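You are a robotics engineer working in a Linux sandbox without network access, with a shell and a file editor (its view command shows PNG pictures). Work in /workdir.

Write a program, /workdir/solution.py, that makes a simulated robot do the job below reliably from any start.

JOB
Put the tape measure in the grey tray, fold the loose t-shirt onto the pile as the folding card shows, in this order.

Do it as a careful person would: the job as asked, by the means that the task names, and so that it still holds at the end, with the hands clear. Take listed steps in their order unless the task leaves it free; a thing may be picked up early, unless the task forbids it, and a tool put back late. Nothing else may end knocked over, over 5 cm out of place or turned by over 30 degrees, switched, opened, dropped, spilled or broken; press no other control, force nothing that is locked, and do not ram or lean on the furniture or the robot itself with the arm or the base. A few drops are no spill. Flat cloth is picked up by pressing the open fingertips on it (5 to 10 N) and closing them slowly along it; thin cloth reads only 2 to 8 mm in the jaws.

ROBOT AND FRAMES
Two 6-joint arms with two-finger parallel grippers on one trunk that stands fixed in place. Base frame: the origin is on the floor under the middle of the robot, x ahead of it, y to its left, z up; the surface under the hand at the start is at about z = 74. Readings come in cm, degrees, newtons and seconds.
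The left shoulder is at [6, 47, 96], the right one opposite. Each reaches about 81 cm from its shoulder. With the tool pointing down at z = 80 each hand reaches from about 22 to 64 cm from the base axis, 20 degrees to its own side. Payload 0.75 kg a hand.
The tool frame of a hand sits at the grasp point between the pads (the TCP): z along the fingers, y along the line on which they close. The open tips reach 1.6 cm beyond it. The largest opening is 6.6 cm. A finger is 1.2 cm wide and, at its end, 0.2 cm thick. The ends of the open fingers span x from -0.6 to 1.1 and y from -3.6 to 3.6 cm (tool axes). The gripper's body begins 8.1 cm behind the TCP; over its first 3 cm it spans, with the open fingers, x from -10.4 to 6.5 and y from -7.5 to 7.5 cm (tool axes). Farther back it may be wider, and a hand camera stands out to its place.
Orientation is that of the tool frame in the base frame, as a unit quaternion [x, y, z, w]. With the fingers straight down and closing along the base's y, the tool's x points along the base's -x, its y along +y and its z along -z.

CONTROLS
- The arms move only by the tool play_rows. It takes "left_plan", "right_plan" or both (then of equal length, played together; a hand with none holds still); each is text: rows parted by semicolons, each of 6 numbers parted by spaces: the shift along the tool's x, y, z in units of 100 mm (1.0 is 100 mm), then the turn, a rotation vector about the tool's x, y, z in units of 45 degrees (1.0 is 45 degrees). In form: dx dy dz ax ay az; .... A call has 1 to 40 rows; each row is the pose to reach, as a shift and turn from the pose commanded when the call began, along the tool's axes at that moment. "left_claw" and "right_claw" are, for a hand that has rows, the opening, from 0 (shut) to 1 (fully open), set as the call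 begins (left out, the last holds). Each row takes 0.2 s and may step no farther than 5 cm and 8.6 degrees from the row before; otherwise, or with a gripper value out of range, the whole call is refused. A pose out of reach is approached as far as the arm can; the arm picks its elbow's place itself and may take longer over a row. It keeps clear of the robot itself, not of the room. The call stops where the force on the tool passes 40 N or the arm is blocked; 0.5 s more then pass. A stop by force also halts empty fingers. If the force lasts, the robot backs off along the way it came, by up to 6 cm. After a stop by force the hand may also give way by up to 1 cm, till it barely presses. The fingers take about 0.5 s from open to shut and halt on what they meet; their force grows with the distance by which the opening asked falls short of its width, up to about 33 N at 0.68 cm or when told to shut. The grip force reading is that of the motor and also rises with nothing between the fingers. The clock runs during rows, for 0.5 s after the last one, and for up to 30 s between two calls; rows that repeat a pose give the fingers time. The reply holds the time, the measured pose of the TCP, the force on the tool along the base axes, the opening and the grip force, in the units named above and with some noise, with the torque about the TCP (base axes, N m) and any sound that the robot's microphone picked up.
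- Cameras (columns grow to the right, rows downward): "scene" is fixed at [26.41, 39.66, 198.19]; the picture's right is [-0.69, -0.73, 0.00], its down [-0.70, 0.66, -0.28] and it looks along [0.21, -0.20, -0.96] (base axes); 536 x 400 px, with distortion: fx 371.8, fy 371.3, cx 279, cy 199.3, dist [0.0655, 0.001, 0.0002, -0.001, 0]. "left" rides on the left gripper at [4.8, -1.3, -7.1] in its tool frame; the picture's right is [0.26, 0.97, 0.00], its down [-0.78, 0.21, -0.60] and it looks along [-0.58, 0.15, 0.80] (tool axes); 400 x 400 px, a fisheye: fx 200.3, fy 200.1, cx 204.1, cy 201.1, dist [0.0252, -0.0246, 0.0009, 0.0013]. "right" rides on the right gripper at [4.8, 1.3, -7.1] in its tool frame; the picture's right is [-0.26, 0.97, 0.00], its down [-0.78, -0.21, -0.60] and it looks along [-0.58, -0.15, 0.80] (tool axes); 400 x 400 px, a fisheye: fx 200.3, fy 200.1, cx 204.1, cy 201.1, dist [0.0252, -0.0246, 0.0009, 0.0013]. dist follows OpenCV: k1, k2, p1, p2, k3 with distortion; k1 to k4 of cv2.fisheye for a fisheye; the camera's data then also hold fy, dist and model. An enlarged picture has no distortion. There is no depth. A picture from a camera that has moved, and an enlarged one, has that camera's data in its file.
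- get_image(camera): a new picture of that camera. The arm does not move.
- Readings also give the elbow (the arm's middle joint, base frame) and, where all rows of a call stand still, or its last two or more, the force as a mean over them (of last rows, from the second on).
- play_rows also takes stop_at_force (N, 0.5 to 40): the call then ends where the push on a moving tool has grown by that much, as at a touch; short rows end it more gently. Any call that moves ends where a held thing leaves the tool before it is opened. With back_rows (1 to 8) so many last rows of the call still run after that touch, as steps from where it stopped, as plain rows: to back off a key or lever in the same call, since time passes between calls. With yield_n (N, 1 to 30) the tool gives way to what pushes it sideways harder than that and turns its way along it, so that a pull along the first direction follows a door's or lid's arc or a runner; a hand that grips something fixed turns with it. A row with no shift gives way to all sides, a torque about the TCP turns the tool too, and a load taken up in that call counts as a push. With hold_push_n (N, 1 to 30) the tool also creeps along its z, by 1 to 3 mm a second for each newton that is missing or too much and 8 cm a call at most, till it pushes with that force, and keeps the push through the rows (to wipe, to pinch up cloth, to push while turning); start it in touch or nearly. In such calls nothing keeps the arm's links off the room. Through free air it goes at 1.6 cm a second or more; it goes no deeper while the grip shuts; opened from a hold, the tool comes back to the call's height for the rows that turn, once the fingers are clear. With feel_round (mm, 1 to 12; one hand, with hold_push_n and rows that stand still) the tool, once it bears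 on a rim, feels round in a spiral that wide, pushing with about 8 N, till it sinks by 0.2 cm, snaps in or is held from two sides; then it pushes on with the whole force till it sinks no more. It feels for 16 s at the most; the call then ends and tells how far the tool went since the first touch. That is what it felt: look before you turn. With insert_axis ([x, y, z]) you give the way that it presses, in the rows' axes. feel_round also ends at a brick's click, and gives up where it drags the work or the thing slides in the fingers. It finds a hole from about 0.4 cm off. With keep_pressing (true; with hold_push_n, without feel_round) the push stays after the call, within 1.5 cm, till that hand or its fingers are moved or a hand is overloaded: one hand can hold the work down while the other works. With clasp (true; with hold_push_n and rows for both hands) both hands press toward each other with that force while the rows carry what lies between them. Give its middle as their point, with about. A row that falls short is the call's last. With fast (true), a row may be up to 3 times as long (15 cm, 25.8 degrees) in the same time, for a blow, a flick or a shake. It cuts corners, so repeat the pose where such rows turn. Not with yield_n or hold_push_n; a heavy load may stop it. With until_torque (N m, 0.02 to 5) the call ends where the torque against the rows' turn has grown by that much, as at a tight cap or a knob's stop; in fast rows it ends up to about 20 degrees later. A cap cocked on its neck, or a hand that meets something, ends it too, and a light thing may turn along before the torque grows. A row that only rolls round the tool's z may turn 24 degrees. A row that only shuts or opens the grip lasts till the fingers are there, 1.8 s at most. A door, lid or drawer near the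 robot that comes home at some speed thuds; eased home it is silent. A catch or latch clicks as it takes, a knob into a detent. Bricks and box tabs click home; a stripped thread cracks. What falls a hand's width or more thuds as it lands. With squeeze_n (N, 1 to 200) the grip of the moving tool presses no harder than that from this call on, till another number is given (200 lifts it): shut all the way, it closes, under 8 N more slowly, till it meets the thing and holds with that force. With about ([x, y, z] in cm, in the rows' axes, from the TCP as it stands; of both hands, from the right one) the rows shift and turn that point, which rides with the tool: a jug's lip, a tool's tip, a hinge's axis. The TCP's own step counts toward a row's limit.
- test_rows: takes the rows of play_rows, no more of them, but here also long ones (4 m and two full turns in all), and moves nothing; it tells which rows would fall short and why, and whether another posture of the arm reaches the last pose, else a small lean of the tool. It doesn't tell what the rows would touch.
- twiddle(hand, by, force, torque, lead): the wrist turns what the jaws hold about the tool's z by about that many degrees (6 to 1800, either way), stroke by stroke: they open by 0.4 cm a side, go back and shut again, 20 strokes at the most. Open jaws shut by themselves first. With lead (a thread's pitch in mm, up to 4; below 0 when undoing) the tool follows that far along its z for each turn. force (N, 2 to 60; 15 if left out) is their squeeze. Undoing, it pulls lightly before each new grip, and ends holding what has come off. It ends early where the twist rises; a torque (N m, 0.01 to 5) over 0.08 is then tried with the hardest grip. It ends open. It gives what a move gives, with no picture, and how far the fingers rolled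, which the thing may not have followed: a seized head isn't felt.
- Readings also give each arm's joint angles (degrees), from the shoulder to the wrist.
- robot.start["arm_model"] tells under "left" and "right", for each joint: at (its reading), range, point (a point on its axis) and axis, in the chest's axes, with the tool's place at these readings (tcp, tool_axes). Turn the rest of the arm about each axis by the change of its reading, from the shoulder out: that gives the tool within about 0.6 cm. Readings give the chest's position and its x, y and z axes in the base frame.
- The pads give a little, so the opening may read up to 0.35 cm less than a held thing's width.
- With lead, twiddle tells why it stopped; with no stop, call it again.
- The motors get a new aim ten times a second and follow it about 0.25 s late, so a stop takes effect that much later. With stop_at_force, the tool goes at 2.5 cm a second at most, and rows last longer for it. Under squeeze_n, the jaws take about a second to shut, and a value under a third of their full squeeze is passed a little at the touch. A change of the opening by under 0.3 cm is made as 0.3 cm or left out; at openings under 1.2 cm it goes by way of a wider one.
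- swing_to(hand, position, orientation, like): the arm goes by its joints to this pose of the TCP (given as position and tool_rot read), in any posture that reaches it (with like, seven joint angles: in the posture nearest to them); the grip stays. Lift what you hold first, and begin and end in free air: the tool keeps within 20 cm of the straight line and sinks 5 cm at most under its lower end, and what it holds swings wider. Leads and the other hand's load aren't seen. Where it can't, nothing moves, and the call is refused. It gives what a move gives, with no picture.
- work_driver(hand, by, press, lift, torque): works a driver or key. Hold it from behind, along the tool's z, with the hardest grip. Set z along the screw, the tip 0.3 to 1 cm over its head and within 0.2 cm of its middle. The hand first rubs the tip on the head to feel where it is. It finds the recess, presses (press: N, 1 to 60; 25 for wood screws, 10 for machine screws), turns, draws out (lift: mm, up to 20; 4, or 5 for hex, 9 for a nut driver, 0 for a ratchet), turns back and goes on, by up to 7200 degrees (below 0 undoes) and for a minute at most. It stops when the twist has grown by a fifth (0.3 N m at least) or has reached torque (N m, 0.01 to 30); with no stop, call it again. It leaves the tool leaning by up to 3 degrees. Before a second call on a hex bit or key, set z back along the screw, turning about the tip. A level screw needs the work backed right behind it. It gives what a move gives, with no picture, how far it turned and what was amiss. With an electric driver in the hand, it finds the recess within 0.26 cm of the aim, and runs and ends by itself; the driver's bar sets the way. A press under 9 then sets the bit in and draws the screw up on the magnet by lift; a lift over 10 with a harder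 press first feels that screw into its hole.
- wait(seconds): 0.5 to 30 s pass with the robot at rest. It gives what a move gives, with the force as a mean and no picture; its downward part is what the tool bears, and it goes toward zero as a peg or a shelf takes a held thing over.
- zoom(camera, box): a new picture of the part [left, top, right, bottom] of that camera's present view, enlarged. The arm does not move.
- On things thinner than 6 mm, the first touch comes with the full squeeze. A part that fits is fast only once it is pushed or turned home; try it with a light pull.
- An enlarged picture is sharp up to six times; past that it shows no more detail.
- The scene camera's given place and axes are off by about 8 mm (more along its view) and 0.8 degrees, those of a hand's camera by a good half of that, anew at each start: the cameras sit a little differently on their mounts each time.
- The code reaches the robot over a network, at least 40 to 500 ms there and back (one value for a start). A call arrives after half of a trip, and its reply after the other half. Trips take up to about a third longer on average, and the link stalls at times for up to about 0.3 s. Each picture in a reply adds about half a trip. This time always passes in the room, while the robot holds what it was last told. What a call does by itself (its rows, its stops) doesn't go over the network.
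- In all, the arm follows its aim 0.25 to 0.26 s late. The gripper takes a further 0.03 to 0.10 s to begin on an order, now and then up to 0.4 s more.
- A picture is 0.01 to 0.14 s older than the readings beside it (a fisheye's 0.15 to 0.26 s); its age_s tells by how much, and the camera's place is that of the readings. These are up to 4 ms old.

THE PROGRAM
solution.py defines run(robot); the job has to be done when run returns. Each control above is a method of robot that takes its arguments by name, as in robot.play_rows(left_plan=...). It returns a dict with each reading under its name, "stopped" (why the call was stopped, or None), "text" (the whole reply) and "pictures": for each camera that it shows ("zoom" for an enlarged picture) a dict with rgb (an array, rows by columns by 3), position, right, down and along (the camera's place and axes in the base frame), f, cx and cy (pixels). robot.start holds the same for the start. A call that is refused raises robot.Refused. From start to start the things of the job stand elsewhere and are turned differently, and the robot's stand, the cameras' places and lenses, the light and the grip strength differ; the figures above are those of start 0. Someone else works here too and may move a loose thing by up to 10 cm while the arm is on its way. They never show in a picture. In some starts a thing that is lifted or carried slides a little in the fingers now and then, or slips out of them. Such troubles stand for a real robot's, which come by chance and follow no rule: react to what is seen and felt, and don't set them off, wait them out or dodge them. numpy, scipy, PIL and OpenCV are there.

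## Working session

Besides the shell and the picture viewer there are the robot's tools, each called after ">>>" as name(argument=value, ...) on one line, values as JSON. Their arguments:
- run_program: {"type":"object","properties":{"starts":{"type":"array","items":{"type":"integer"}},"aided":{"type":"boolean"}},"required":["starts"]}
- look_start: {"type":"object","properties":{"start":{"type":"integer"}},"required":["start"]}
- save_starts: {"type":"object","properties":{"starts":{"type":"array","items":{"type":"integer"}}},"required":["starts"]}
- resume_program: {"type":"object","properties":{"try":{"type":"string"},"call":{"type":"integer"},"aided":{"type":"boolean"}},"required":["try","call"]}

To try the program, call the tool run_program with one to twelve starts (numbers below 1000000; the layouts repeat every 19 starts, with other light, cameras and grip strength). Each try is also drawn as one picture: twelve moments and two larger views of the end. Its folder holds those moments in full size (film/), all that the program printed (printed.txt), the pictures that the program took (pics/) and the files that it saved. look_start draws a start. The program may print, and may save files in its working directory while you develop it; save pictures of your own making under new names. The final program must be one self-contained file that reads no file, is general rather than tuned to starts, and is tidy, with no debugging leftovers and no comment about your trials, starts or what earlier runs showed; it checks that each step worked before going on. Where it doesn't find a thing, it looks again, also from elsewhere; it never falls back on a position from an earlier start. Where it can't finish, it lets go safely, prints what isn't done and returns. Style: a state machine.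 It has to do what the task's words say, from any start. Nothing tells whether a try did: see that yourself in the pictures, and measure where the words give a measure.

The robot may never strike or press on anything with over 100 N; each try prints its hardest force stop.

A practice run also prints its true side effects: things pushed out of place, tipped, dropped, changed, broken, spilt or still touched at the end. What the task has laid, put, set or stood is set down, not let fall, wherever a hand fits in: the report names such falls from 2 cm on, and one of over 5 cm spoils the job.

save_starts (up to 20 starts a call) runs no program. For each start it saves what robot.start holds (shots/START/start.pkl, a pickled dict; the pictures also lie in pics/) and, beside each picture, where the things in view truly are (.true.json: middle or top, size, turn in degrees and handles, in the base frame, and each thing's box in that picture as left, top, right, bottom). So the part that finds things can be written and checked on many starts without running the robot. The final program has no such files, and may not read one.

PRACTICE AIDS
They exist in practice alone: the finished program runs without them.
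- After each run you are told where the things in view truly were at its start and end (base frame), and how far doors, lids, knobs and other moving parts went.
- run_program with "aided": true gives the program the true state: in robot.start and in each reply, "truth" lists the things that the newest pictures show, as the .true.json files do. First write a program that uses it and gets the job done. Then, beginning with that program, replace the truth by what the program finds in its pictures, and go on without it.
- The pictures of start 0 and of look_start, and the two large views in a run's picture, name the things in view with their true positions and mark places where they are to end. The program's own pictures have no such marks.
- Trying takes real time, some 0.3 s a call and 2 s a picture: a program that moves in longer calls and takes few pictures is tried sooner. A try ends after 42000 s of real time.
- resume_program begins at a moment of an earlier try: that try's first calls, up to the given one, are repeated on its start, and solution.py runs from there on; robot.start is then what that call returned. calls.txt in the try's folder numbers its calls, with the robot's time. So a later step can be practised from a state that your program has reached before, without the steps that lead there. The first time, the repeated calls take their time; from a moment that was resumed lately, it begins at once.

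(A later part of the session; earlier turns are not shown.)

```bash
cd /workdir; cat src/a_base.py src/b_arms.py
```

```text
"""Put the tape measure in the tray, then fold the loose t-shirt onto the pile.

The shirt is folded as the card shows: face down, sides and sleeves in, hem up
to the collar, turned over onto the pile. The last step takes both hands, so the
pile is slid to where both reach it and is put back in its place afterwards.

Lengths are in cm and angles in degrees, in the robot's base frame.
"""
from collections import Counter

import cv2
import numpy as np
from scipy import ndimage
from scipy.optimize import least_squares
from scipy.spatial.transform import Rotation

HANDS = ("left", "right")
SIDE = {"left": 1, "right": -1}
UP = np.array([0.0, 0.0, 1.0])
TABLE = 74.0
FLAT_CLOTH = TABLE + 0.3

# The arms: link lengths, the fingertips in the tool frame, the largest opening.
UPPER_ARM, ELBOW_OFFSET = np.hypot(30, 6), np.degrees(np.arctan2(6, 30))
FOREARM, HAND = 30.0, 20.0
TIP = np.array([0.0, 0.0, 1.6])
OPEN = 6.6
ROLL_RANGE = 167

# The things. The shirt's half outline runs from the hem's corner to the neck,
# as (distance from the hem, distance from the middle line).
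TAPE_WIDTH, TAPE_HEIGHT = 5.0, 1.8
TRAY_SIZE, TRAY_HEIGHT, TRAY_FLOOR = (11.0, 9.0), 2.0, 0.4
PILE_LENGTH, PILE_WIDTH, PILE_HEIGHT = 22.9, 18.9, 4.2
PILE_LEVEL, STACK_LEVEL = 2.7, 3.8  # the height of its outline, without and with the shirt
PILE_OFFSET, PILE_DRAG = 1.2, 9.0  # its middle lies so far toward the collar; it bears at about this radius
HEM_CORNER, CUFF_TOP, SHOULDER = (0.0, 16.65), (34.2, 25.5), (41.2, 14.4)
COLLAR = [(44.0, 6.6), (45.3, 5.4), (43.9, 2.8), (43.5, 0.0)]
SHIRT_HALF = [HEM_CORNER, (26.4, 16.6), (24.9, 20.3), CUFF_TOP, SHOULDER] + COLLAR
SHIRT_LENGTH = 43.5


class GiveUp(Exception):
    """The job cannot be carried on."""


# ---------------------------------------------------------------- geometry

def vec(*numbers):
    return np.array(numbers, float)


def at(point, z):
    return vec(point[0], point[1], z)


def toward(heading):
    return vec(np.cos(np.radians(heading)), np.sin(np.radians(heading)), 0)


def heading_of(direction):
    return np.degrees(np.arctan2(direction[1], direction[0]))


def wrap(angle):
    return (angle + 180) % 360 - 180


def turn(axis, angle):
    return Rotation.from_euler(axis, angle, degrees=True)


def pointing(heading, slope=0, roll=0):
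    """Tool rotation: fingers tipped from straight down toward heading, then rolled."""
    return turn("z", heading) * turn("y", 180 - slope) * turn("z", roll)


class Frame:
    """A place and heading on the table; s runs along the heading, t to its left."""

    def __init__(self, origin, heading):
        self.origin = at(origin, TABLE)
        self.heading = heading
        self.axes = np.array([toward(heading), toward(heading + 90)])

    def point(self, s, t, height=0.0):
        return self.origin + vec(s, t) @ self.axes + UP * height

    def polygon(self, corners):
        return (self.origin + np.asarray(corners) @ self.axes)[:, :2]

    def local(self, points):
        return (np.asarray(points)[..., :2] - self.origin[:2]) @ self.axes[:, :2].T

    def is_near(self, other, distance, angle):
        return abs(self.origin - other.origin).max() < distance and abs(wrap(self.heading - other.heading)) < angle


def mirrored(half):
    return [(s, -t) for s, t in half[::-1]]


def shoulder_line(t):
    """Distance from the hem to the shirt's top edge, t from the middle line."""
    return np.interp(abs(t), [COLLAR[0][1], SHOULDER[1], CUFF_TOP[1]],
                     [COLLAR[0][0], SHOULDER[0], CUFF_TOP[0]])


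def folded_half(at_hem, at_top):
    """Half outline of the shirt with that side folded in."""
    return [(0.0, at_hem), (shoulder_line(at_top), at_top)] + COLLAR


def whole_shirt():
    return SHIRT_HALF + mirrored(SHIRT_HALF)


def one_side_in(at_hem, at_top):
    return SHIRT_HALF + mirrored(folded_half(at_hem, at_top))


def strip(at_hem, at_top, length):
    """Outline of the shirt with both sides folded in, that wide at the hem and at the top."""
    half = [(s * length / SHIRT_LENGTH, t) for s, t in folded_half(at_hem / 2, at_top / 2)]
    return half + mirrored(half)


def packet(length, width):
    """Outline of a fully folded shirt about its middle; length is from the fold to the neck."""
    half = [(-length / 2, width / 2 - 1.2), (1.2 - length / 2, width / 2), (length / 2 - 1.2, width / 2)]
    half += [(s - SHIRT_LENGTH + length / 2, t) for s, t in COLLAR]
    return half + mirrored(half)


def rectangle(length, width, chamfer=1.0):
    s, t = length / 2, width / 2
    half = [(-s, t - chamfer), (chamfer - s, t), (s - chamfer, t), (s, t - chamfer)]
    return half + mirrored(half)


def distance_to_outline(points, polygon):
    sides = np.roll(polygon, -1, 0) - polygon
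    offsets = points[:, None] - polygon
    share = np.clip((offsets * sides).sum(2) / ((sides ** 2).sum(1) + 1e-9), 0, 1)
    return np.linalg.norm(offsets - share[..., None] * sides, axis=2).min(1)


def soften(misses, scale):
    """Misses in units of scale, with the large ones counting for little."""
    return np.sqrt(np.log1p((misses / scale) ** 2))


def fit_outline(points, shape, frame, sizes=()):
    """Fit shape(*sizes), lying in a frame, to edge points: frame, sizes, misfit.

    A size that the points leave open stays as it was given.
    """
    def misses(x):
        return distance_to_outline(points, Frame(x[:2], x[2]).polygon(shape(*x[3:])))

    x = np.r_[frame.origin[:2], frame.heading, sizes]
    for scale in (2.0, 0.4):
        x = least_squares(lambda x: np.r_[soften(misses(x), scale), (x[3:] - sizes) / scale / 1.5], x, max_nfev=80).x
    return Frame(x[:2], x[2]), x[3:], np.percentile(misses(x), 90)


def completed(points, polygon):
    """Edge points, with the polygon's own where a stretch of the edge was not seen."""
    own = np.vstack([np.linspace(a, b, int(2 * np.linalg.norm(b - a)) + 2)
                     for a, b in zip(polygon, np.roll(polygon, -1, 0))])
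    return np.vstack([points, own[np.linalg.norm(own[:, None] - points, axis=2).min(1) > 1.5]])


def crossing(points, through, heading):
    """How far from a point, along that heading, an outline's edge points lie."""
    along, across = Frame(through, heading).local(points).T
    along, across = along[along > 0], abs(across[along > 0])
    return np.median(along[across <= max(1.0, across.min())])


# -------------------------------------------------------------------- arms

class Arms:
    """Moves the hands. A pose is the true (fingertip position, tool rotation).

    The motors' readings are a little off; joint_error and offset are what has to
    be added to the read joint angles and to the fingertips that follow from them.
    """

    def __init__(self, robot):
        self.robot = robot
        self.state = robot.start
        chest = np.array(robot.start["chest position"], float)
        self.shoulder = {h: chest + robot.start["arm_model"][h]["point"][1] for h in HANDS}
        self.joint_error = {h: np.zeros(6) for h in HANDS}
        self.offset = {h: np.zeros(3) for h in HANDS}
        self.shut = dict.fromkeys(HANDS, False)

    def call(self, name, **arguments):
        reply = getattr(self.robot, name)(**arguments)
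        if "left_position" in reply:
            self.state = reply
        return reply

    def reading(self, hand):
        """The read pose, and the read joint angles with the same signs for both arms."""
        tool = Rotation.from_quat(self.state[hand + "_tool_rot"])
        q, sign = self.state[hand + "_joint angles"], -SIDE[hand]
        return (self.state[hand + "_position"] + tool.apply(TIP), tool,
                vec(sign * q[0], q[1], q[3], sign * q[4], q[5], sign * q[6]))

    def error(self, hand, q):
        """The shift and rotation from the read pose to the true one, at read angles q."""
        read_points, read_tool = self.links(hand, q)
        points, tool = self.links(hand, q + self.joint_error[hand])
        return points[3] - read_points[3] + self.offset[hand], tool * read_tool.inv()

    def pose(self, hand):
        tip, tool, q = self.reading(hand)
        shift, rotation = self.error(hand, q)
        return tip + shift, rotation * tool

    def as_read(self, hand, tip, tool):
        shift, rotation = self.error(hand, self.angles(hand, tip, tool) - self.joint_error[hand])
        return tip - shift, rotation.inv() * tool

    def tip(self, hand):
        return self.pose(hand)[0]

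    def rotation(self, hand):
        return self.pose(hand)[1]

    def joints(self, hand):
        return self.reading(hand)[2] + self.joint_error[hand]

    def opening(self, hand):
        return self.state[hand + "_gripper_width"]

    def links(self, hand, q):
        """Shoulder, elbow, wrist and fingertips at joint angles q, and the tool rotation."""
        waist = turn("z", q[0])
        forearm = waist * turn("y", q[1] + q[2])
        tool = forearm * turn("ZYZ", q[3:])
        shoulder = self.shoulder[hand]
        elbow = shoulder + (waist * turn("y", q[1] + ELBOW_OFFSET)).apply(UP * UPPER_ARM)
        wrist = elbow + forearm.apply(UP * FOREARM)
        return np.array([shoulder, elbow, wrist, wrist + tool.apply(UP * HAND + TIP)]), tool

    def angles(self, hand, tip, tool):
        """The waist, shoulder, elbow and three wrist angles for a pose."""
        wrist = tip - tool.apply(UP * HAND + TIP) - self.shoulder[hand]
        span = np.clip(np.linalg.norm(wrist), 1, UPPER_ARM + FOREARM - 0.01)
        bend = np.degrees(np.arccos((span ** 2 - UPPER_ARM ** 2 - FOREARM ** 2) / (2 * UPPER_ARM * FOREARM)))
        rise = np.arccos((UPPER_ARM ** 2 + span ** 2 - FOREARM ** 2) / (2 * UPPER_ARM * span))
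        upper = np.degrees(np.arctan2(np.hypot(*wrist[:2]), wrist[2]) - rise)
        forearm = turn("z", heading_of(wrist)) * turn("y", upper + bend)
        return np.r_[heading_of(wrist), upper - ELBOW_OFFSET, bend + ELBOW_OFFSET,
                     (forearm.inv() * tool).as_euler("ZYZ", degrees=True)]

    def within_reach(self, hand, tip, tool):
        q = self.angles(hand, tip, tool)
        return q[1] < 67.5 and 38 < q[2] < 175 and q[4] < 123.5

    def reaching(self, hand, tip, tool, axis=None):
        """The pose, with the tool leant outward as far as it must; about axis first, if that is given."""
        fingers, outward = tool.apply(UP), tip - self.shoulder[hand]
        about = np.cross(fingers, outward) if axis is None else axis
        about = about / np.linalg.norm(about) * np.sign(np.cross(about, fingers) @ outward)
        leans = [Rotation.from_rotvec(about * angle, degrees=True) * tool for angle in range(90)]
        for leant in leans:
            if self.within_reach(hand, tip, leant):
                return tip, leant
        if axis is None:
            raise GiveUp(f"the {hand} hand cannot reach {np.round(tip)}")
        return self.reaching(hand, tip, max(leans, key=lambda leant: leant.apply(UP) @ outward))

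    def level(self, hand, tip, closing, tilt=0, roll=90, lean=0):
        """A pose closing along that heading, with the rear fingertip lower only by tilt."""
        tool = pointing(closing, tilt, roll) * turn("y", lean)
        return self.reaching(hand, tip, tool, tool.apply([0, 1, 0]))

    def first_roll(self, hand, tip, heading, slope, sense):
        """The roll, fingers one above the other, that leaves room for half a turn in that sense."""
        angle = self.angles(hand, *self.reaching(hand, tip, pointing(heading, slope, 90)))[5]
        return 90 if -ROLL_RANGE < sense * angle <= 180 - ROLL_RANGE else -90

    def unwound(self, hand, poses):
        """The poses, one after the other, rolled only as far as the wrist goes."""
        q, result = self.joints(hand), []
        angle, last = q[5], q[5] + (180 if q[4] < 0 else 0)
        for tip, tool in poses:
            solved = self.angles(hand, tip, tool)[5]
            angle, last = angle + wrap(solved - last), solved
            result.append((tip, tool * turn("z", np.clip(angle, -ROLL_RANGE, ROLL_RANGE) - angle)))
        return result

    def play(self, ways, step=4.0, swing=8.4, opening=None, **options):
        """Take the hands through their lists of poses, together and in straight lines."""
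        rows = {h: [self.as_read(h, *self.pose(h))] for h in ways}
        for goals in zip(*([self.as_read(h, *pose) for pose in way] for h, way in ways.items())):
            legs = {h: (rows[h][-1], tip, (rows[h][-1][1].inv() * tool).as_rotvec())
                    for h, (tip, tool) in zip(ways, goals)}
            count = int(max(max(np.linalg.norm(tip - begin[0]) / step,
                                np.degrees(np.linalg.norm(rotvec)) / swing)
                            for begin, tip, rotvec in legs.values())) + 1
            for h, ((tip0, tool0), tip, rotvec) in legs.items():
                rows[h] += [(tip0 + (tip - tip0) * u, tool0 * Rotation.from_rotvec(rotvec * u))
                            for u in np.arange(1, count + 1) / count]
        if opening is not None:
            for h, width in zip(ways, np.resize(opening, 2).tolist()):
                options[h + "_claw"], self.shut[h] = width / OPEN, width == 0
        for first in range(0, len(next(iter(rows.values()))) - 1, 40):
            plans = {h + "_plan": "; ".join(self.row(r[first], pose) for pose in r[first + 1:first + 41])
                     for h, r in rows.items()}
            if self.call("play_rows", **plans, **options)["stopped"]:
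                return False
        return True

    @staticmethod
    def row(start, pose):
        (tip0, tool0), (tip, tool) = start, pose
        shift = tool0.inv().apply(tip - tool.apply(TIP) - tip0 + tool0.apply(TIP)) / 10
        rotation = (tool0.inv() * tool).as_rotvec(degrees=True) / 45
        return " ".join(f"{x:.4f}" for x in (*shift, *rotation))

    def move(self, ways, **options):
        """As play, but leaning the tools where a pose is out of reach."""
        return self.play({h: [self.reaching(h, *pose) for pose in way] for h, way in ways.items()},
                         **options)

    def shift(self, shifts, **options):
        return self.move({h: [(self.tip(h) + d, self.rotation(h))] for h, d in shifts.items()},
                         **options)

    def stay(self, hands, rows=1, **options):
        return self.play({h: [self.pose(h)] * rows for h in hands}, **options)

    def downward(self, hands):
        """Straight down in the tools' axes, for pressing on the table."""
        return [float(x) for x in np.mean([self.rotation(h).inv().apply(-UP) for h in hands], 0)]

    def travel(self, goals, **options):
        """Go through free air by the joints, so that no wrist winds up on the way."""
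        goals = {h: self.reaching(h, *pose) for h, pose in goals.items()}
        first = {h: self.joints(h) for h in goals}
        last = {h: self.angles(h, *pose) for h, pose in goals.items()}
        count = 2 + int(max(np.max(abs(last[h] - first[h]) / [10, 10, 12, 16, 14, 16]) for h in goals))
        ways = {h: [] for h in goals}
        for h in goals:
            for u in np.arange(1, count + 1) / count:
                points, tool = self.links(h, first[h] + (last[h] - first[h]) * u)
                floor = self.tip(h)[2] * (1 - u) + goals[h][0][2] * u
                ways[h].append((at(points[3], max(points[3][2], floor)), tool))
        self.play(ways, step=14, swing=25, fast=True, **options)
        for h, (tip, tool) in goals.items():
            if abs(self.joints(h) - last[h]).max() > 25:
                self.swing(h, tip + UP * 4, tool, last[h])

    def swing(self, hand, tip, tool, q):
        sign = -SIDE[hand]
        like = sign * q[0], q[1], 0, q[2], sign * q[3], q[4], sign * q[5]
        tip, tool = self.as_read(hand, tip, tool)
        self.call("swing_to", hand=hand, like=[float(x) for x in like],
                  position=(tip - tool.apply(TIP)).tolist(), orientation=tool.as_quat().tolist())

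    def sight_gap(self, hand, q, eye, points):
        """By how much the lines of sight from eye to points miss the arm at angles q."""
        shoulder, elbow, wrist, tip = self.links(hand, q)[0]
        centres = np.vstack([np.linspace(shoulder, elbow, 6), np.linspace(elbow, wrist, 6),
                             np.linspace(wrist, tip, 6)[1:]])
        radii = np.r_[[6.0] * 12, 7.0, 9.0, 8.5, 5.5, 4.0]
        rays = (points - eye) / np.linalg.norm(points - eye, axis=1)[:, None]
        gaps = np.linalg.norm(np.cross(rays[:, None], centres - eye), axis=2) - radii
        return gaps.min(1)
```

```bash
cd /workdir; cat src/c_vision.py
```

```text
# ------------------------------------------------------------------ vision

def project(camera, points):
    """Pixel positions of points in a picture."""
    x, y, z = np.moveaxis((np.asarray(points, float) - camera["position"]) @ camera_axes(camera).T, -1, 0)
    k = camera.get("dist")
    if camera.get("model") == "fisheye":
        radius = np.hypot(x, y) + 1e-9
        angle = np.arctan2(radius, z)
        scale = angle * np.polyval([k[3], k[2], k[1], k[0], 1], angle ** 2) / radius
        u, v = x * scale, y * scale
    else:
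        u, v = x / z, y / z
        if k is not None:
            r2 = u * u + v * v
            scale = np.polyval([k[4], k[1], k[0], 1], r2)
            u, v = (u * scale + 2 * k[2] * u * v + k[3] * (r2 + 2 * u * u),
                    v * scale + k[2] * (r2 + 2 * v * v) + 2 * k[3] * u * v)
    return np.stack([camera["cx"] + camera["f"] * u,
                     camera["cy"] + camera.get("fy", camera["f"]) * v], -1)


def remounted(camera, error):
    """The camera, shifted by error[:3] and turned by error[3:]."""
    rotation = Rotation.from_rotvec(error[3:], degrees=True)
    axes = {axis: rotation.apply(camera[axis]) for axis in ("right", "down", "along")}
    return {**camera, **axes, "position": camera["position"] + error[:3]}


def camera_axes(camera):
    return np.array([camera[axis] for axis in ("right", "down", "along")], float)


def colours(rgb):
    """Blueness, yellowness and brightness of each pixel."""
    red, green, blue = np.moveaxis(cv2.GaussianBlur(rgb.astype(np.float32), (0, 0), 0.7), 2, 0)
    total = red + green + blue
    return ((blue - red) / (total + 30), (np.minimum(red, 1.3 * green) - blue) / (total + 30),
            total / 3)


def disc(radius):
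    return cv2.getStructuringElement(cv2.MORPH_ELLIPSE, (2 * radius + 1,) * 2).astype(bool)


class Plan:
    """A picture laid out as seen from straight above, true for things at height z."""

    CORNER, SIZE, PER_CM = vec(14, -52), (72, 128), 4

    def __init__(self, picture, z):
        cells = np.stack(np.meshgrid(*(np.arange(n * self.PER_CM) for n in self.SIZE), indexing="ij"), -1)
        self.places = self.CORNER + cells / self.PER_CM
        points = np.dstack([self.places, np.full(cells.shape[:2], z)])
        pixels, rays = project(picture, points), points - picture["position"]
        rows, columns = picture["rgb"].shape[:2]
        seen = ((pixels > 1) & (pixels < (columns - 2, rows - 2))).all(2)
        seen &= rays @ picture["along"] > 0.45 * np.linalg.norm(rays, axis=2)
        self.rgb = cv2.remap(picture["rgb"], pixels.astype(np.float32), None, cv2.INTER_LINEAR)
        blue, yellow, light = colours(self.rgb)
        table_light = np.percentile(light[seen], 70) if seen.any() else 0
        self.yellow = seen & (yellow > 0.17)
        self.cloth = ndimage.binary_opening(seen & (blue > 0.1), disc(1))
        self.grey = seen & (light < 0.62 * table_light) & ~self.cloth & ~self.yellow
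        self.hidden = ~seen | ndimage.binary_opening(self.grey & (light < 0.4 * table_light), disc(3))

    def mask(self, polygon):
        corners = np.round((polygon - self.CORNER)[:, ::-1] * self.PER_CM).astype(np.int32)
        return cv2.fillPoly(np.zeros(self.cloth.shape, np.uint8), [corners], 1) > 0

    def patches(self, mask, least, most):
        """The filled connected parts of a mask with an area in that range, largest first."""
        labels, count = ndimage.label(ndimage.binary_fill_holes(mask))
        areas = np.bincount(labels.ravel())[1:] / self.PER_CM ** 2
        return [labels == 1 + i for i in np.argsort(-areas) if least < areas[i] < most]

    def edge(self, patch, unknown=False):
        """The points of a patch's outline that are in plain view."""
        rim = ndimage.binary_dilation(patch) & ~ndimage.binary_erosion(patch)
        return self.places[rim & ~ndimage.binary_dilation(self.hidden | unknown, disc(3))][::3]

    def box(self, patch):
        """The smallest rectangle round a patch: frame (along its length), length, width."""
        centre, (a, b), angle = cv2.minAreaRect(self.places[patch].astype(np.float32))
        return Frame(centre, angle if a >= b else angle + 90), max(a, b), min(a, b)


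def find_tape(picture):
    plan = Plan(picture, TABLE + TAPE_HEIGHT / 2)
    for patch in plan.patches(ndimage.binary_opening(plan.yellow, disc(1)), 7, 36):
        hull = cv2.convexHull(plan.places[patch].astype(np.float32))[:, 0]
        patch = ndimage.binary_opening(plan.mask(hull), disc(6))
        if patch.any():
            frame, length, width = plan.box(patch)
            if width > 0.72 * TAPE_WIDTH and length < 1.5 * TAPE_WIDTH:
                return frame.origin
    return None


def find_tray(picture):
    plan = Plan(picture, TABLE + TRAY_HEIGHT / 2)
    for patch in plan.patches(ndimage.binary_closing(plan.grey, disc(1)), 70, 170):
        patch = ndimage.binary_opening(patch, disc(4))
        if patch.any():
            frame, length, width = plan.box(patch)
            if abs(vec(length, width) - TRAY_SIZE - 0.8).max() < 2.0:
                return frame
    return None


def shirt_edge(plan, shirt, within):
    """The edge points of cloth near the outline of the spread shirt."""
    points = plan.edge(sum(plan.patches(plan.cloth, 20, 3000), np.zeros(plan.cloth.shape)) > 0)
    return points[distance_to_outline(points, shirt.polygon(whole_shirt())) < within]


def find_spread_shirt(picture):
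    """The frame of the spread shirt: at the middle of the hem, heading for the collar."""
    plan = Plan(picture, FLAT_CLOTH)
    cloth = sum(plan.patches(plan.cloth, 150, 3000), np.zeros(plan.cloth.shape)) > 0
    votes = np.where(cloth, 1, np.where(plan.hidden, 0, -1)).astype(np.float32)
    votes = np.pad(votes[::plan.PER_CM, ::plan.PER_CM], 32)
    best = None
    for heading in range(-180, 180, 10):
        frame = Frame(vec(32, 32, 0) - toward(heading) * SHIRT_LENGTH / 2, heading)
        corners = np.round(frame.polygon(whole_shirt())[:, ::-1]).astype(np.int32)
        inside = cv2.fillPoly(np.zeros((65, 65), np.uint8), [corners], 1) > 0
        pattern = 2.0 * inside - ndimage.binary_dilation(inside, disc(3))
        scores = cv2.matchTemplate(votes, pattern.astype(np.float32), cv2.TM_CCORR)
        cell = np.unravel_index(scores.argmax(), scores.shape)
        if best is None or scores.max() > best[0]:
            best = scores.max(), Frame(frame.origin[:2] - 32 + cell + plan.CORNER, heading)
    points = shirt_edge(plan, best[1], 4)
    if len(points) < 200:
        return None
    frame, _, misfit = fit_outline(points, whole_shirt, best[1])
    return frame if misfit < 3.0 else None


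def find_block(picture, level, least, most, leave_out=(), near=None):
    """A patch of cloth whose outline lies that high over the table: its frame and edge points."""
    plan = Plan(picture, TABLE + level)
    others = sum((plan.mask(polygon) for polygon in leave_out), np.zeros(plan.cloth.shape)) > 0
    others = ndimage.binary_dilation(others, disc(3))
    solid = ndimage.binary_opening(ndimage.binary_fill_holes(plan.cloth) & ~others, disc(3))
    patches = plan.patches(solid, least, most)
    if near is not None:
        patches.sort(key=lambda patch: np.linalg.norm(plan.places[patch].mean(0) - near[:2]))
    if not patches:
        return None
    frame, length, width = plan.box(patches[0])
    points = plan.edge(patches[0], others)
    if len(points) < 0.55 * (length + width) * 2 * plan.PER_CM * 2 / 3:
        return None
    return fit_outline(points, rectangle, frame, (length, width))[0], points


class Cloth(Frame):
    """The shirt in one of its forms: where it lies, its outline shape(*sizes) and how high that runs."""

    def __init__(self, frame, shape, sizes, level, edge=None):
        super().__init__(frame.origin, frame.heading)
        self.shape, self.sizes, self.level, self.edge = shape, vec(*sizes), level, edge

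    def outline(self):
        return self.polygon(self.shape(*self.sizes))

    def moved(self, frame):
        return Cloth(frame, self.shape, self.sizes, self.level)

    def found_in(self, picture, leave_out):
        """The shirt as the picture shows it, if it lies about here and has this form."""
        block = find_block(picture, self.level, 250, 2000, leave_out, self.outline().mean(0))
        if block is None:
            return None
        frame, sizes, misfit = fit_outline(block[1], self.shape, self, self.sizes)
        if misfit > 2.4 or (abs(sizes - self.sizes) > 4.5).any():
            return None
        edge, polygon = frame.local(block[1]), np.array(self.shape(*sizes))
        notch = np.array([cv2.pointPolygonTest(polygon.astype(np.float32), tuple(point), True) > 1.8 for point in edge])
        return Cloth(frame, self.shape, sizes, self.level, completed(edge[~notch], polygon))


def find_side(picture, pile, side, above):
    """How far aside of the pile's middle line cloth above that height reaches near the collar, seen from behind."""
    aside, height = np.meshgrid(np.arange(4, 14, 0.1), np.arange(above, PILE_HEIGHT + 4, 0.1))
    points = pile.point(8, 0) + side * aside[..., None] * pile.axes[1] + height[..., None] * UP
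    view = cv2.remap(picture["rgb"], project(picture, points).astype(np.float32), None, cv2.INTER_LINEAR)
    cloth = ndimage.binary_opening(colours(view)[0] > 0.1, disc(2))
    return aside[cloth].max() if cloth.any() else np.nan


def area(x0, x1, y0, y1):
    """Points spread over a part of the table."""
    return np.array([(x, y, TABLE + 1) for x in np.linspace(x0, x1, 9) for y in np.linspace(y0, y1, 9)])


def around(point, reach):
    return area(point[0] - reach, point[0] + reach, point[1] - reach, point[1] + reach)


class Eye:
    """The cameras, and keeping the arms out of the scene camera's way."""

    # Resting places, as (outward heading, distance) from each shoulder.
    RESTS = [(-50, 32), (0, 27), (25, 27), (50, 27), (75, 27), (20, 46), (35, 44)]

    def __init__(self, arms):
        self.arms = arms
        self.camera = arms.robot.start["pictures"]["scene"]
        self.place = np.array(self.camera["position"], float)
        self.latest = self.camera
        self.mount_error = {name: np.zeros(6) for name in ("scene",) + HANDS}

    def shot(self, hand):
        """A picture of a hand's camera and the arm's reading beside it."""
        return self.arms.call("get_image", camera=hand)["pictures"][hand], self.arms.reading(hand)

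    def placed(self, name, picture, reading=None):
        """The picture with its camera's true place and axes."""
        error = self.mount_error[name]
        if name == "scene":
            return remounted(picture, error)
        (tip, tool, q), position = reading, np.asarray(picture["position"])
        shift, rotation = self.arms.error(name, q)
        place = tip + shift + rotation.apply(position - tip + tool.apply(error[:3]))
        rotation = rotation * Rotation.from_rotvec(tool.apply(error[3:]), degrees=True)
        return remounted(picture, np.r_[place - position, rotation.as_rotvec(degrees=True)])

    def from_hand(self, hand):
        self.arms.stay([hand])
        return self.placed(hand, *self.shot(hand))

    def zoom(self, points):
        pixels = project(self.placed("scene", self.camera), points)
        size = self.camera["rgb"].shape[1::-1]
        box = np.clip([pixels.min(0) - 4, pixels.max(0) + 4], 0, size).astype(int)
        self.latest = self.arms.call("zoom", camera="scene", box=box.ravel().tolist())["pictures"]["zoom"]
        return self.placed("scene", self.latest)

    def rest(self, hand, points, choice):
        """The resting pose that hides least of the points (or the next best one)."""
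        ranking = []
        for heading, distance in self.RESTS:
            heading *= SIDE[hand]
            pose = self.arms.shoulder[hand] + toward(heading) * distance, pointing(heading)
            q = self.arms.angles(hand, *pose)
            covered = np.clip(1 - self.arms.sight_gap(hand, q, self.place, points) / 3, 0, 2).sum()
            ranking.append((covered + abs(q - self.arms.joints(hand))[:3].sum() / 200, pose))
        return sorted(ranking, key=lambda entry: entry[0])[choice][1]

    def step_aside(self, points, hands=HANDS, choice=0):
        goals = {h: self.rest(h, points, choice) for h in hands}
        goals = {h: pose for h, pose in goals.items() if np.linalg.norm(pose[0] - self.arms.tip(h)) > 3}
        if goals:
            self.arms.travel(goals)

    def from_above(self, hand, point, heading):
        """A picture of a hand's camera that looks along heading, down on a point ahead of the fingers."""
        shoulder = at(self.arms.shoulder[hand], TABLE + 32)
        reach = at(point, TABLE + 32) - toward(heading) * 17 - shoulder
        tip = shoulder + toward(heading_of(reach)) * np.clip(np.linalg.norm(reach), 22, 40)
        self.arms.travel({hand: (tip, pointing(heading, -24))}, opening=OPEN)
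        return self.from_hand(hand)

    def views(self, points):
        """Pictures of the points, each from another place or with the arms elsewhere."""
        middle = points.mean(0)
        for choice, hand in enumerate(HANDS if middle[1] > -3 else HANDS[::-1]):
            self.step_aside(points, choice=choice)
            yield self.zoom(middle + (points - middle) * (1.1 + 0.4 * choice))
            yield self.from_above(hand, middle, heading_of(middle - self.arms.shoulder[hand]))

    def find(self, what, finder, points):
        """What finder makes of the first picture of the points that is good enough."""
        for picture in self.views(points):
            found = finder(picture)
            if found is not None:
                return found
        raise GiveUp(f"{what} was not found")

    def calibrate(self, shirt, shots):
        """Fit the errors of the arms and the cameras so that all shots show one and the same shirt.

        A shot is (camera's name, picture, arm's reading). Returns the worst shot's misfit.
        """
        likely = np.r_[3, 3, 3, [0.8] * 6, [0.9, 0.4, 0.5, 3, 1.3, 3, 0.5, 0.5, 0.25, *[0.4] * 6] * 2]

        def adopt(x):
            self.mount_error["scene"] = x[3:9]
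            for h, part in zip(HANDS, x[9:].reshape(2, -1)):
                self.arms.joint_error[h], self.arms.offset[h], self.mount_error[h] = np.split(part, [6, 9])
            return Frame(shirt.origin[:2] + x[:2], shirt.heading + x[2])

        def rays(shot, frame, within):
            picture = self.placed(*shot)
            points = shirt_edge(Plan(picture, FLAT_CLOTH), frame, within)
            offsets = np.c_[points, np.full(len(points), FLAT_CLOTH)] - picture["position"]
            offsets = offsets[-offsets[:, 2] > 0.4 * np.linalg.norm(offsets, axis=1)]
            return offsets[::1 + len(offsets) // 150] @ camera_axes(picture).T

        def misses(x):
            outline, result = adopt(x).polygon(whole_shirt()), []
            for shot, own_rays in zip(shots, all_rays):
                picture = self.placed(*shot)
                place, ways = picture["position"], own_rays @ camera_axes(picture)
                points = place[:2] + ways[:, :2] / ways[:, 2:] * (FLAT_CLOTH - place[2])
                result.append(distance_to_outline(points, outline))
            return result

        x = np.zeros(len(likely))
        for within, scale in ((7, 2.0), (3, 0.7), (1.5, 0.25)):
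            frame = adopt(x)
            all_rays = [rays(shot, frame, within) for shot in shots]
            x = least_squares(lambda x: np.r_[soften(np.concatenate(misses(x)), scale), x / likely],
                              x, x_scale=likely, max_nfev=8).x
        return max(np.median(miss) if len(miss) > 30 else np.inf for miss in misses(x))
```

```bash
cd /workdir; sed -n 1,300p src/d_job.py
```

```text
# --------------------------------------------------------------------- job

class Job:
    """The state machine: each state does one step and returns the next state."""

    # The hands' poses over the shirt's middle for calibrating: ahead, aside, heading, slope, roll.
    VIEWS = [(-10, 12, 0, 0, 0), (-4, 14, -120, 0, 0), (-3, 12, -90, 45, -90), (-3, 12, -80, 45, 90)]
    # The right hand's places and headings for looking at the tape measure and the tray.
    SURVEYS = [((40, -22, 107), 0), ((38, -14, 104), 40), ((44, -30, 104), -15)]

    # The strip is narrower at the hem than at the shoulders, so that the hem stays hidden in the end.
    STRIP_WIDTHS = 13.3, 18.3
    STRIP_PLACE = Frame(vec(64.3, -0.5), 180)
    # Cloth that the near side's fold takes up, at the sleeve and at the hem.
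    SLACK = {"left": 3.6, "right": 1.9}
    # On the way over, the cuff is turned and drawn toward the collar by so much, to make the sleeve lie flat.
    TWIST, PULL = {"left": -65, "right": 0}, {"left": 1.0, "right": 0.0}
    # The hem is drawn wider by so much a side, and laid so far short of the neck.
    HEM_SPREAD, HEM_SHORT = 1.3, 0.5
    HEM_DEPTH, LAND = 3.0, 0.6
    # The hem's way over: share of the way, height, and the hands' slope and roll.
    HEM_WAY = [(0.13, 7.5, 48, 25), (0.3, 13, 56, 55), (0.5, 16, 60, 90),
               (0.72, 14.5, 58, 120), (0.89, 9.5, 52, 152), (1, 4.2, 48, 178)]
    # The hands take the packet's fold so far inside its corners, and lean apart by so much.
    PACKET_INSET, LEAN = 3.5, 28

    def __init__(self, robot):
        self.arms = Arms(robot)
        self.eye = Eye(self.arms)
        self.tries = Counter()
        self.undone = {"tape": "the tape measure is not in the tray",
                       "shirt": "the t-shirt does not lie neatly folded on the pile"}
        self.tape = self.tray = None
        self.pile = self.home = None  # where the pile is, and where it belongs
        self.shirt = self.expected = None  # the shirt as last seen, and as the last step should have left it
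        self.aim = self.grip_aside = self.approach = None  # for laying the packet on the pile

    def run(self):
        state = self.calibrate
        while state is not None:
            try:
                state = self.enter(state)
            except (GiveUp, self.arms.robot.Refused) as reason:
                print(f"Stopped in {state.__name__}: {reason}")
                state = None if self.tries["set_down"] > 1 else self.set_down
        print("Not done: " + "; ".join(self.undone.values()) if self.undone else "Done.")

    def enter(self, state):
        self.tries[state.__name__] += 1
        if self.tries[state.__name__] > 6 and state != self.inspect_shirt:
            raise GiveUp("it keeps failing")
        return state()

    # ---- handling cloth

    def holding(self, hands=HANDS, least=0.07):
        return all(least < self.arms.opening(h) < 2.0 for h in hands)

    def hover(self, poses, opening, clearance=0.8):
        """Bring the open hands down from above to just short of their poses."""
        arms = self.arms
        arms.travel({h: (tip + UP * 7, tool) for h, (tip, tool) in poses.items()}, opening=opening)
        for height, step in ((clearance + 1.5, 3.0), (clearance, 1.0)):
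            arms.play({h: [(tip + UP * height, tool)] for h, (tip, tool) in poses.items()}, step=step)

    def press(self, hands, **push):
        """Press the fingertips down; a jolt may end that early, so it is tried twice."""
        return self.arms.stay(hands, 6, **push) or self.arms.stay(hands, 6, **push)

    def astride(self, hand, edge, inward, opening, bite, tilt, roll=90, lean=0):
        """A pose with one fingertip bite inside the cloth's edge and the other outside, lower by tilt."""
        tip = edge + toward(inward) * (bite - opening / 2) + UP * np.sin(np.radians(tilt)) * opening / 2
        return self.arms.level(hand, tip, inward, tilt, roll, lean)

    def pinch(self, poses, openings, least):
        """Press the open fingertips on the cloth and close them along it; a hand that gets too little tries again."""
        arms = self.arms
        for attempt in range(3):
            self.hover(poses, [openings[h] for h in poses])
            push = dict(hold_push_n=7, insert_axis=arms.downward(poses))
            if self.press(poses, **push):
                self.note("pressed")
                arms.stay(poses, opening=0, **push) or arms.stay(poses, opening=0)
            self.note("closed")
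            poses = {h: pose for h, pose in poses.items() if not self.holding([h], least)}
            if not poses:
                return True
            arms.stay(poses, opening=[openings[h] for h in poses])
            arms.shift({h: UP * 8 for h in poses}, step=3.0)
        return False

    def scoop(self, edges, headings, rolls, slope=45, opening=3.0, depth=3.0):
        """Slide one finger of each hand so deep under an edge, along its heading, and close."""
        arms, starts, ends = self.arms, {}, {}
        for h, edge in edges.items():
            tool = pointing(headings[h], slope, rolls[h])
            finger = tool.apply([0, opening / 2 + 0.1, 0])
            middle = edge + finger * np.sign(finger[2])
            ends[h], tool = arms.reaching(h, middle + toward(headings[h]) * depth, tool)
            starts[h] = middle - toward(headings[h]) * 1.8, tool
        self.hover(starts, opening, 0.4)
        return (self.press(edges, hold_push_n=5)
                and arms.play({h: [(at(end, arms.tip(h)[2]), arms.rotation(h))] for h, end in ends.items()},
                              step=1.0, hold_push_n=5)
                and arms.stay(edges, opening=0) and self.holding())

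    def let_go(self, outward, opening=1.8, distance=4.5, rise=2.0):
        """Open a little, draw the fingers out along those headings and lift the hands."""
        arms = self.arms
        arms.stay(outward, opening=opening)
        arms.move({h: [(arms.tip(h) + toward(heading) * distance + UP * height, arms.rotation(h))
                       for height in (rise, 9)] for h, heading in outward.items()}, step=3.0)

    def put_back(self, poses, state):
        """Take what the hands hold back to where they gripped it, and let it go."""
        self.arms.move({h: [(tip + UP * 0.8, tool)] for h, (tip, tool) in poses.items()}, step=2.0)
        self.arms.stay(poses, opening=4.0)
        self.arms.shift({h: UP * 8 for h in poses}, step=3.0)
        return state

    def slide(self, start, goal, spots, height, push, opening=5.0, detour=0.0):
        """Press on spots of a thing that lies in the frame start and slide it to goal; returns where it got."""
        arms, pivot = self.arms, np.mean(list(spots.values()), 0)
        swing = wrap(goal.heading - start.heading)
        shares = np.linspace(0, 1, 4 + int(abs(swing) / 10))
        frames = []
        for u in shares:
            middle = start.point(*pivot) * (1 - u) + goal.point(*pivot) * u + detour * np.sin(np.pi * u)
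            heading = start.heading + swing * u
            frames.append(Frame(middle - Frame(UP, heading).point(*pivot), heading))
        ways = {}
        for h, spot in spots.items():
            reaches = np.array([frame.point(*spot) - arms.shoulder[h] for frame in frames])
            strain = np.clip(np.linalg.norm(reaches[:, :2], axis=1) - 56, 0.01, None)
            across = heading_of(reaches.T) + 90 - swing * shares
            closing = np.average(across, weights=strain) + swing * shares
            ways[h] = [arms.level(h, frame.point(*spot, height), c) for frame, c in zip(frames, closing)]
        self.hover({h: way[0] for h, way in ways.items()}, opening)
        if self.press(spots, hold_push_n=push):
            arms.play({h: [(at(tip, arms.tip(h)[2]), tool) for tip, tool in way[1:]] for h, way in ways.items()},
                      step=1.7, swing=6, hold_push_n=push)
        self.note("slid")
        reached = min(frames, key=lambda frame: sum(np.linalg.norm(frame.point(*spot) - at(arms.tip(h), TABLE))
                                                    for h, spot in spots.items()))
        arms.shift({h: UP * 8 for h in spots}, step=3.0)
        return reached

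    def rolling(self, tips, headings, slope, motion):
        """For each hand, the roll to grip with and the sense that turns the cloth over toward motion."""
        senses = {h: np.sign(toward(headings[h]) @ toward(motion + 90)) for h in HANDS}
        return {h: self.arms.first_roll(h, tips[h], headings[h], slope, senses[h]) for h in HANDS}, senses

    def carry(self, ways, step=3.0, exactly=False):
        """Take both hands through their poses; a second move makes up for the joints' lag."""
        arms = self.arms
        ways = {h: arms.unwound(h, [arms.reaching(h, *pose) for pose in ways[h]]) for h in HANDS}
        if not arms.play(ways, step=step, swing=12, fast=True):
            gaps = sum(np.linalg.norm([tip - arms.tip(h) for tip, _ in ways[h]], axis=1) for h in HANDS)
            if not arms.play({h: way[gaps.argmin():] for h, way in ways.items()}, step=2.0):
                raise GiveUp("the hands are held up")
        if exactly:
            arms.play({h: way[-1:] for h, way in ways.items()}, step=1.5)

    def pile_outline(self):
        return self.pile.polygon(rectangle(PILE_LENGTH + 2, PILE_WIDTH + 1.5))

    # ---- getting ready

    def calibrate(self):
        """Look at the spread shirt with every camera, to learn how cameras and arms are off."""
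        self.see_spread_shirt()
        shots = [("scene", self.eye.latest, None)]
        middle = self.shirt.point(SHIRT_LENGTH / 2, 0, 14)
        for ahead, aside, heading, slope, roll in self.VIEWS:
            self.arms.travel({h: (middle + vec(ahead, side * aside, 0), pointing(side * heading, slope, side * roll))
                              for h, side in SIDE.items()})
            self.arms.stay(HANDS)
            shots += [(h, *self.eye.shot(h)) for h in HANDS]
        misfit = self.eye.calibrate(self.shirt, shots)
        self.note("calibrated", misfit)
        return self.take_tape if misfit < 0.45 else self.calibrate

    # ---- the tape measure

    def see_tape_and_tray(self):
        tape = tray = None
        for tip, heading in self.SURVEYS:
            self.arms.travel({"right": (vec(*tip), pointing(heading))}, opening=OPEN)
            picture = self.eye.from_hand("right")
            tape, tray = find_tape(picture) if tape is None else tape, tray or find_tray(picture)
            if tape is not None and tray:
                break
        corner = area(22, 66, -46, 2)
        self.tape = self.eye.find("the tape measure", find_tape, corner) if tape is None else tape
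        self.tray = tray or self.eye.find("the tray", find_tray, corner)

    def tape_is_in_tray(self):
        self.see_tape_and_tray()
        return (abs(self.tray.local(self.tape)) < (vec(*TRAY_SIZE) - TAPE_WIDTH) / 2 + 0.4).all()

    def take_tape(self):
        arms = self.arms
        if self.tape_is_in_tray():
            del self.undone["tape"]
            return self.spread_face_down
        tool = pointing(wrap(2 * (heading_of(self.tray.origin - self.tape) - 40)) / 2 + 40)
        self.hover({"right": arms.reaching("right", self.tape + UP * 2, tool)}, OPEN)
        near = find_tape(self.eye.from_hand("right"))
        self.note("near", near, self.tape)
        if near is None or np.linalg.norm(near - self.tape) > 1.5:
            return self.back_off(self.take_tape)
        arms.move({"right": [(near + UP * 0.6, tool)]}, step=0.8, stop_at_force=12)
        if arms.tip("right")[2] > TABLE + 1.5:
            return self.back_off(self.take_tape)
        arms.stay(["right"], opening=0)
        if not self.has_tape():
            return self.back_off(self.take_tape)
        return self.put_tape

    def has_tape(self):
        return abs(self.arms.opening("right") - TAPE_WIDTH) < 0.6

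    def back_off(self, state):
        self.arms.stay(["right"], opening=OPEN)
        self.arms.shift({"right": UP * 9})
        return state

    def put_tape(self):
        """Carry the tape just above the tray's rim and set it down inside."""
        arms = self.arms
        grip, tool = arms.tip("right"), arms.rotation("right")
        heading = heading_of(tool.apply([-1, 0, 0]))
        turned = pointing(heading + wrap(2 * (self.tray.heading + 90 - heading)) / 2)
        carry, floor = grip[2] + TRAY_HEIGHT + 1.3, grip[2] + TRAY_FLOOR
        arms.move({"right": [(at(grip, carry), tool)]}, step=1.5)
        arms.move({"right": [(at(grip, carry), tool), (at(self.tray.origin, carry), turned)]}, step=2.5)
        self.note("carried")
        if not self.has_tape():
            return self.back_off(self.take_tape)
        arms.move({"right": [(at(self.tray.origin, carry - 0.9), turned)]}, step=1.0)
        arms.move({"right": [(at(self.tray.origin, floor), turned)]}, step=0.8, stop_at_force=10)
        self.note("lowered", floor)
        if arms.tip("right")[2] > floor + 1.0 and self.has_tape():
            arms.move({"right": [(at(self.tray.origin, carry), turned), (at(grip, carry), tool)]}, step=2.5)
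            arms.move({"right": [(grip, tool)]}, step=1.0)
        arms.stay(["right"], opening=TAPE_WIDTH + 1.0)
        arms.shift({"right": UP * 9})
        return self.take_tape

    # ---- the shirt

    def see_spread_shirt(self):
        def finder(picture):
            shirt = find_spread_shirt(picture)
            pile = shirt and find_block(picture, PILE_LEVEL, 300, 700, [shirt.polygon(whole_shirt())])
            return pile and (Cloth(shirt, whole_shirt, (), 0.3), Frame(pile[0].origin, wrap(4 * pile[0].heading) / 4))

        self.shirt, self.pile = self.eye.find("the shirt or the pile", finder, area(22, 74, -18, 62))

    def see_shirt(self, guess):
        (x0, y0), (x1, y1) = guess.outline().min(0) - 4, guess.outline().max(0) + 4
        self.shirt = self.eye.find("the shirt, lying as it should,",
                                   lambda picture: guess.found_in(picture, [self.pile_outline()]), area(x0, x1, y0, y1))
        self.note("seen", self.shirt.origin, self.shirt.heading, self.shirt.sizes)

    def inspect_shirt(self):
        """See whether the last step has worked; the shirt's form and place decide the next one."""
        try:
            self.see_shirt(self.expected)
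        except GiveUp:
            self.see_shirt(self.shirt)
        shirt = self.shirt
        if shirt.shape is whole_shirt:
            return self.spread_face_down
        if shirt.shape is one_side_in:
            return self.fold_near_side
        if shirt.shape is strip:
            placed = shirt.is_near(self.STRIP_PLACE, 1.8 + 0.3 * self.tries["swing_strip"], 12)
            return self.fold_hem if placed else self.swing_strip
        placed = shirt.is_near(self.packet_place(), 1.8 + 0.3 * self.tries["shift_packet"], 10)
        return self.fetch_pile if placed else self.shift_packet

    def tray_edge(self):
        return self.tray.polygon(rectangle(*TRAY_SIZE))[:, 1].max()

    def lane(self):
        """Where the shirt's middle goes when it lies crosswise between the tray and the pile."""
        pile = self.pile.polygon(rectangle(PILE_LENGTH, PILE_WIDTH))[:, 1].min()
        return min(max(6.6, self.tray_edge() + 28), pile - 25)

    def packet_place(self):
        return Frame(vec(34, max(self.tray_edge() + 13, -7.5)), 180)

    def spread_face_down(self):
        """Lift the shirt by the line of its first side fold and lay it crosswise, face down with that side in."""
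        arms = self.arms
        self.see_spread_shirt()
        shirt, at_hem, at_top = self.shirt, self.STRIP_WIDTHS[0] / 2 + 2.3, self.STRIP_WIDTHS[1] / 2 - 0.1
        poses = {"left": arms.level("left", shirt.point(shoulder_line(at_top) - 1.8, at_top), shirt.heading + 90),
```

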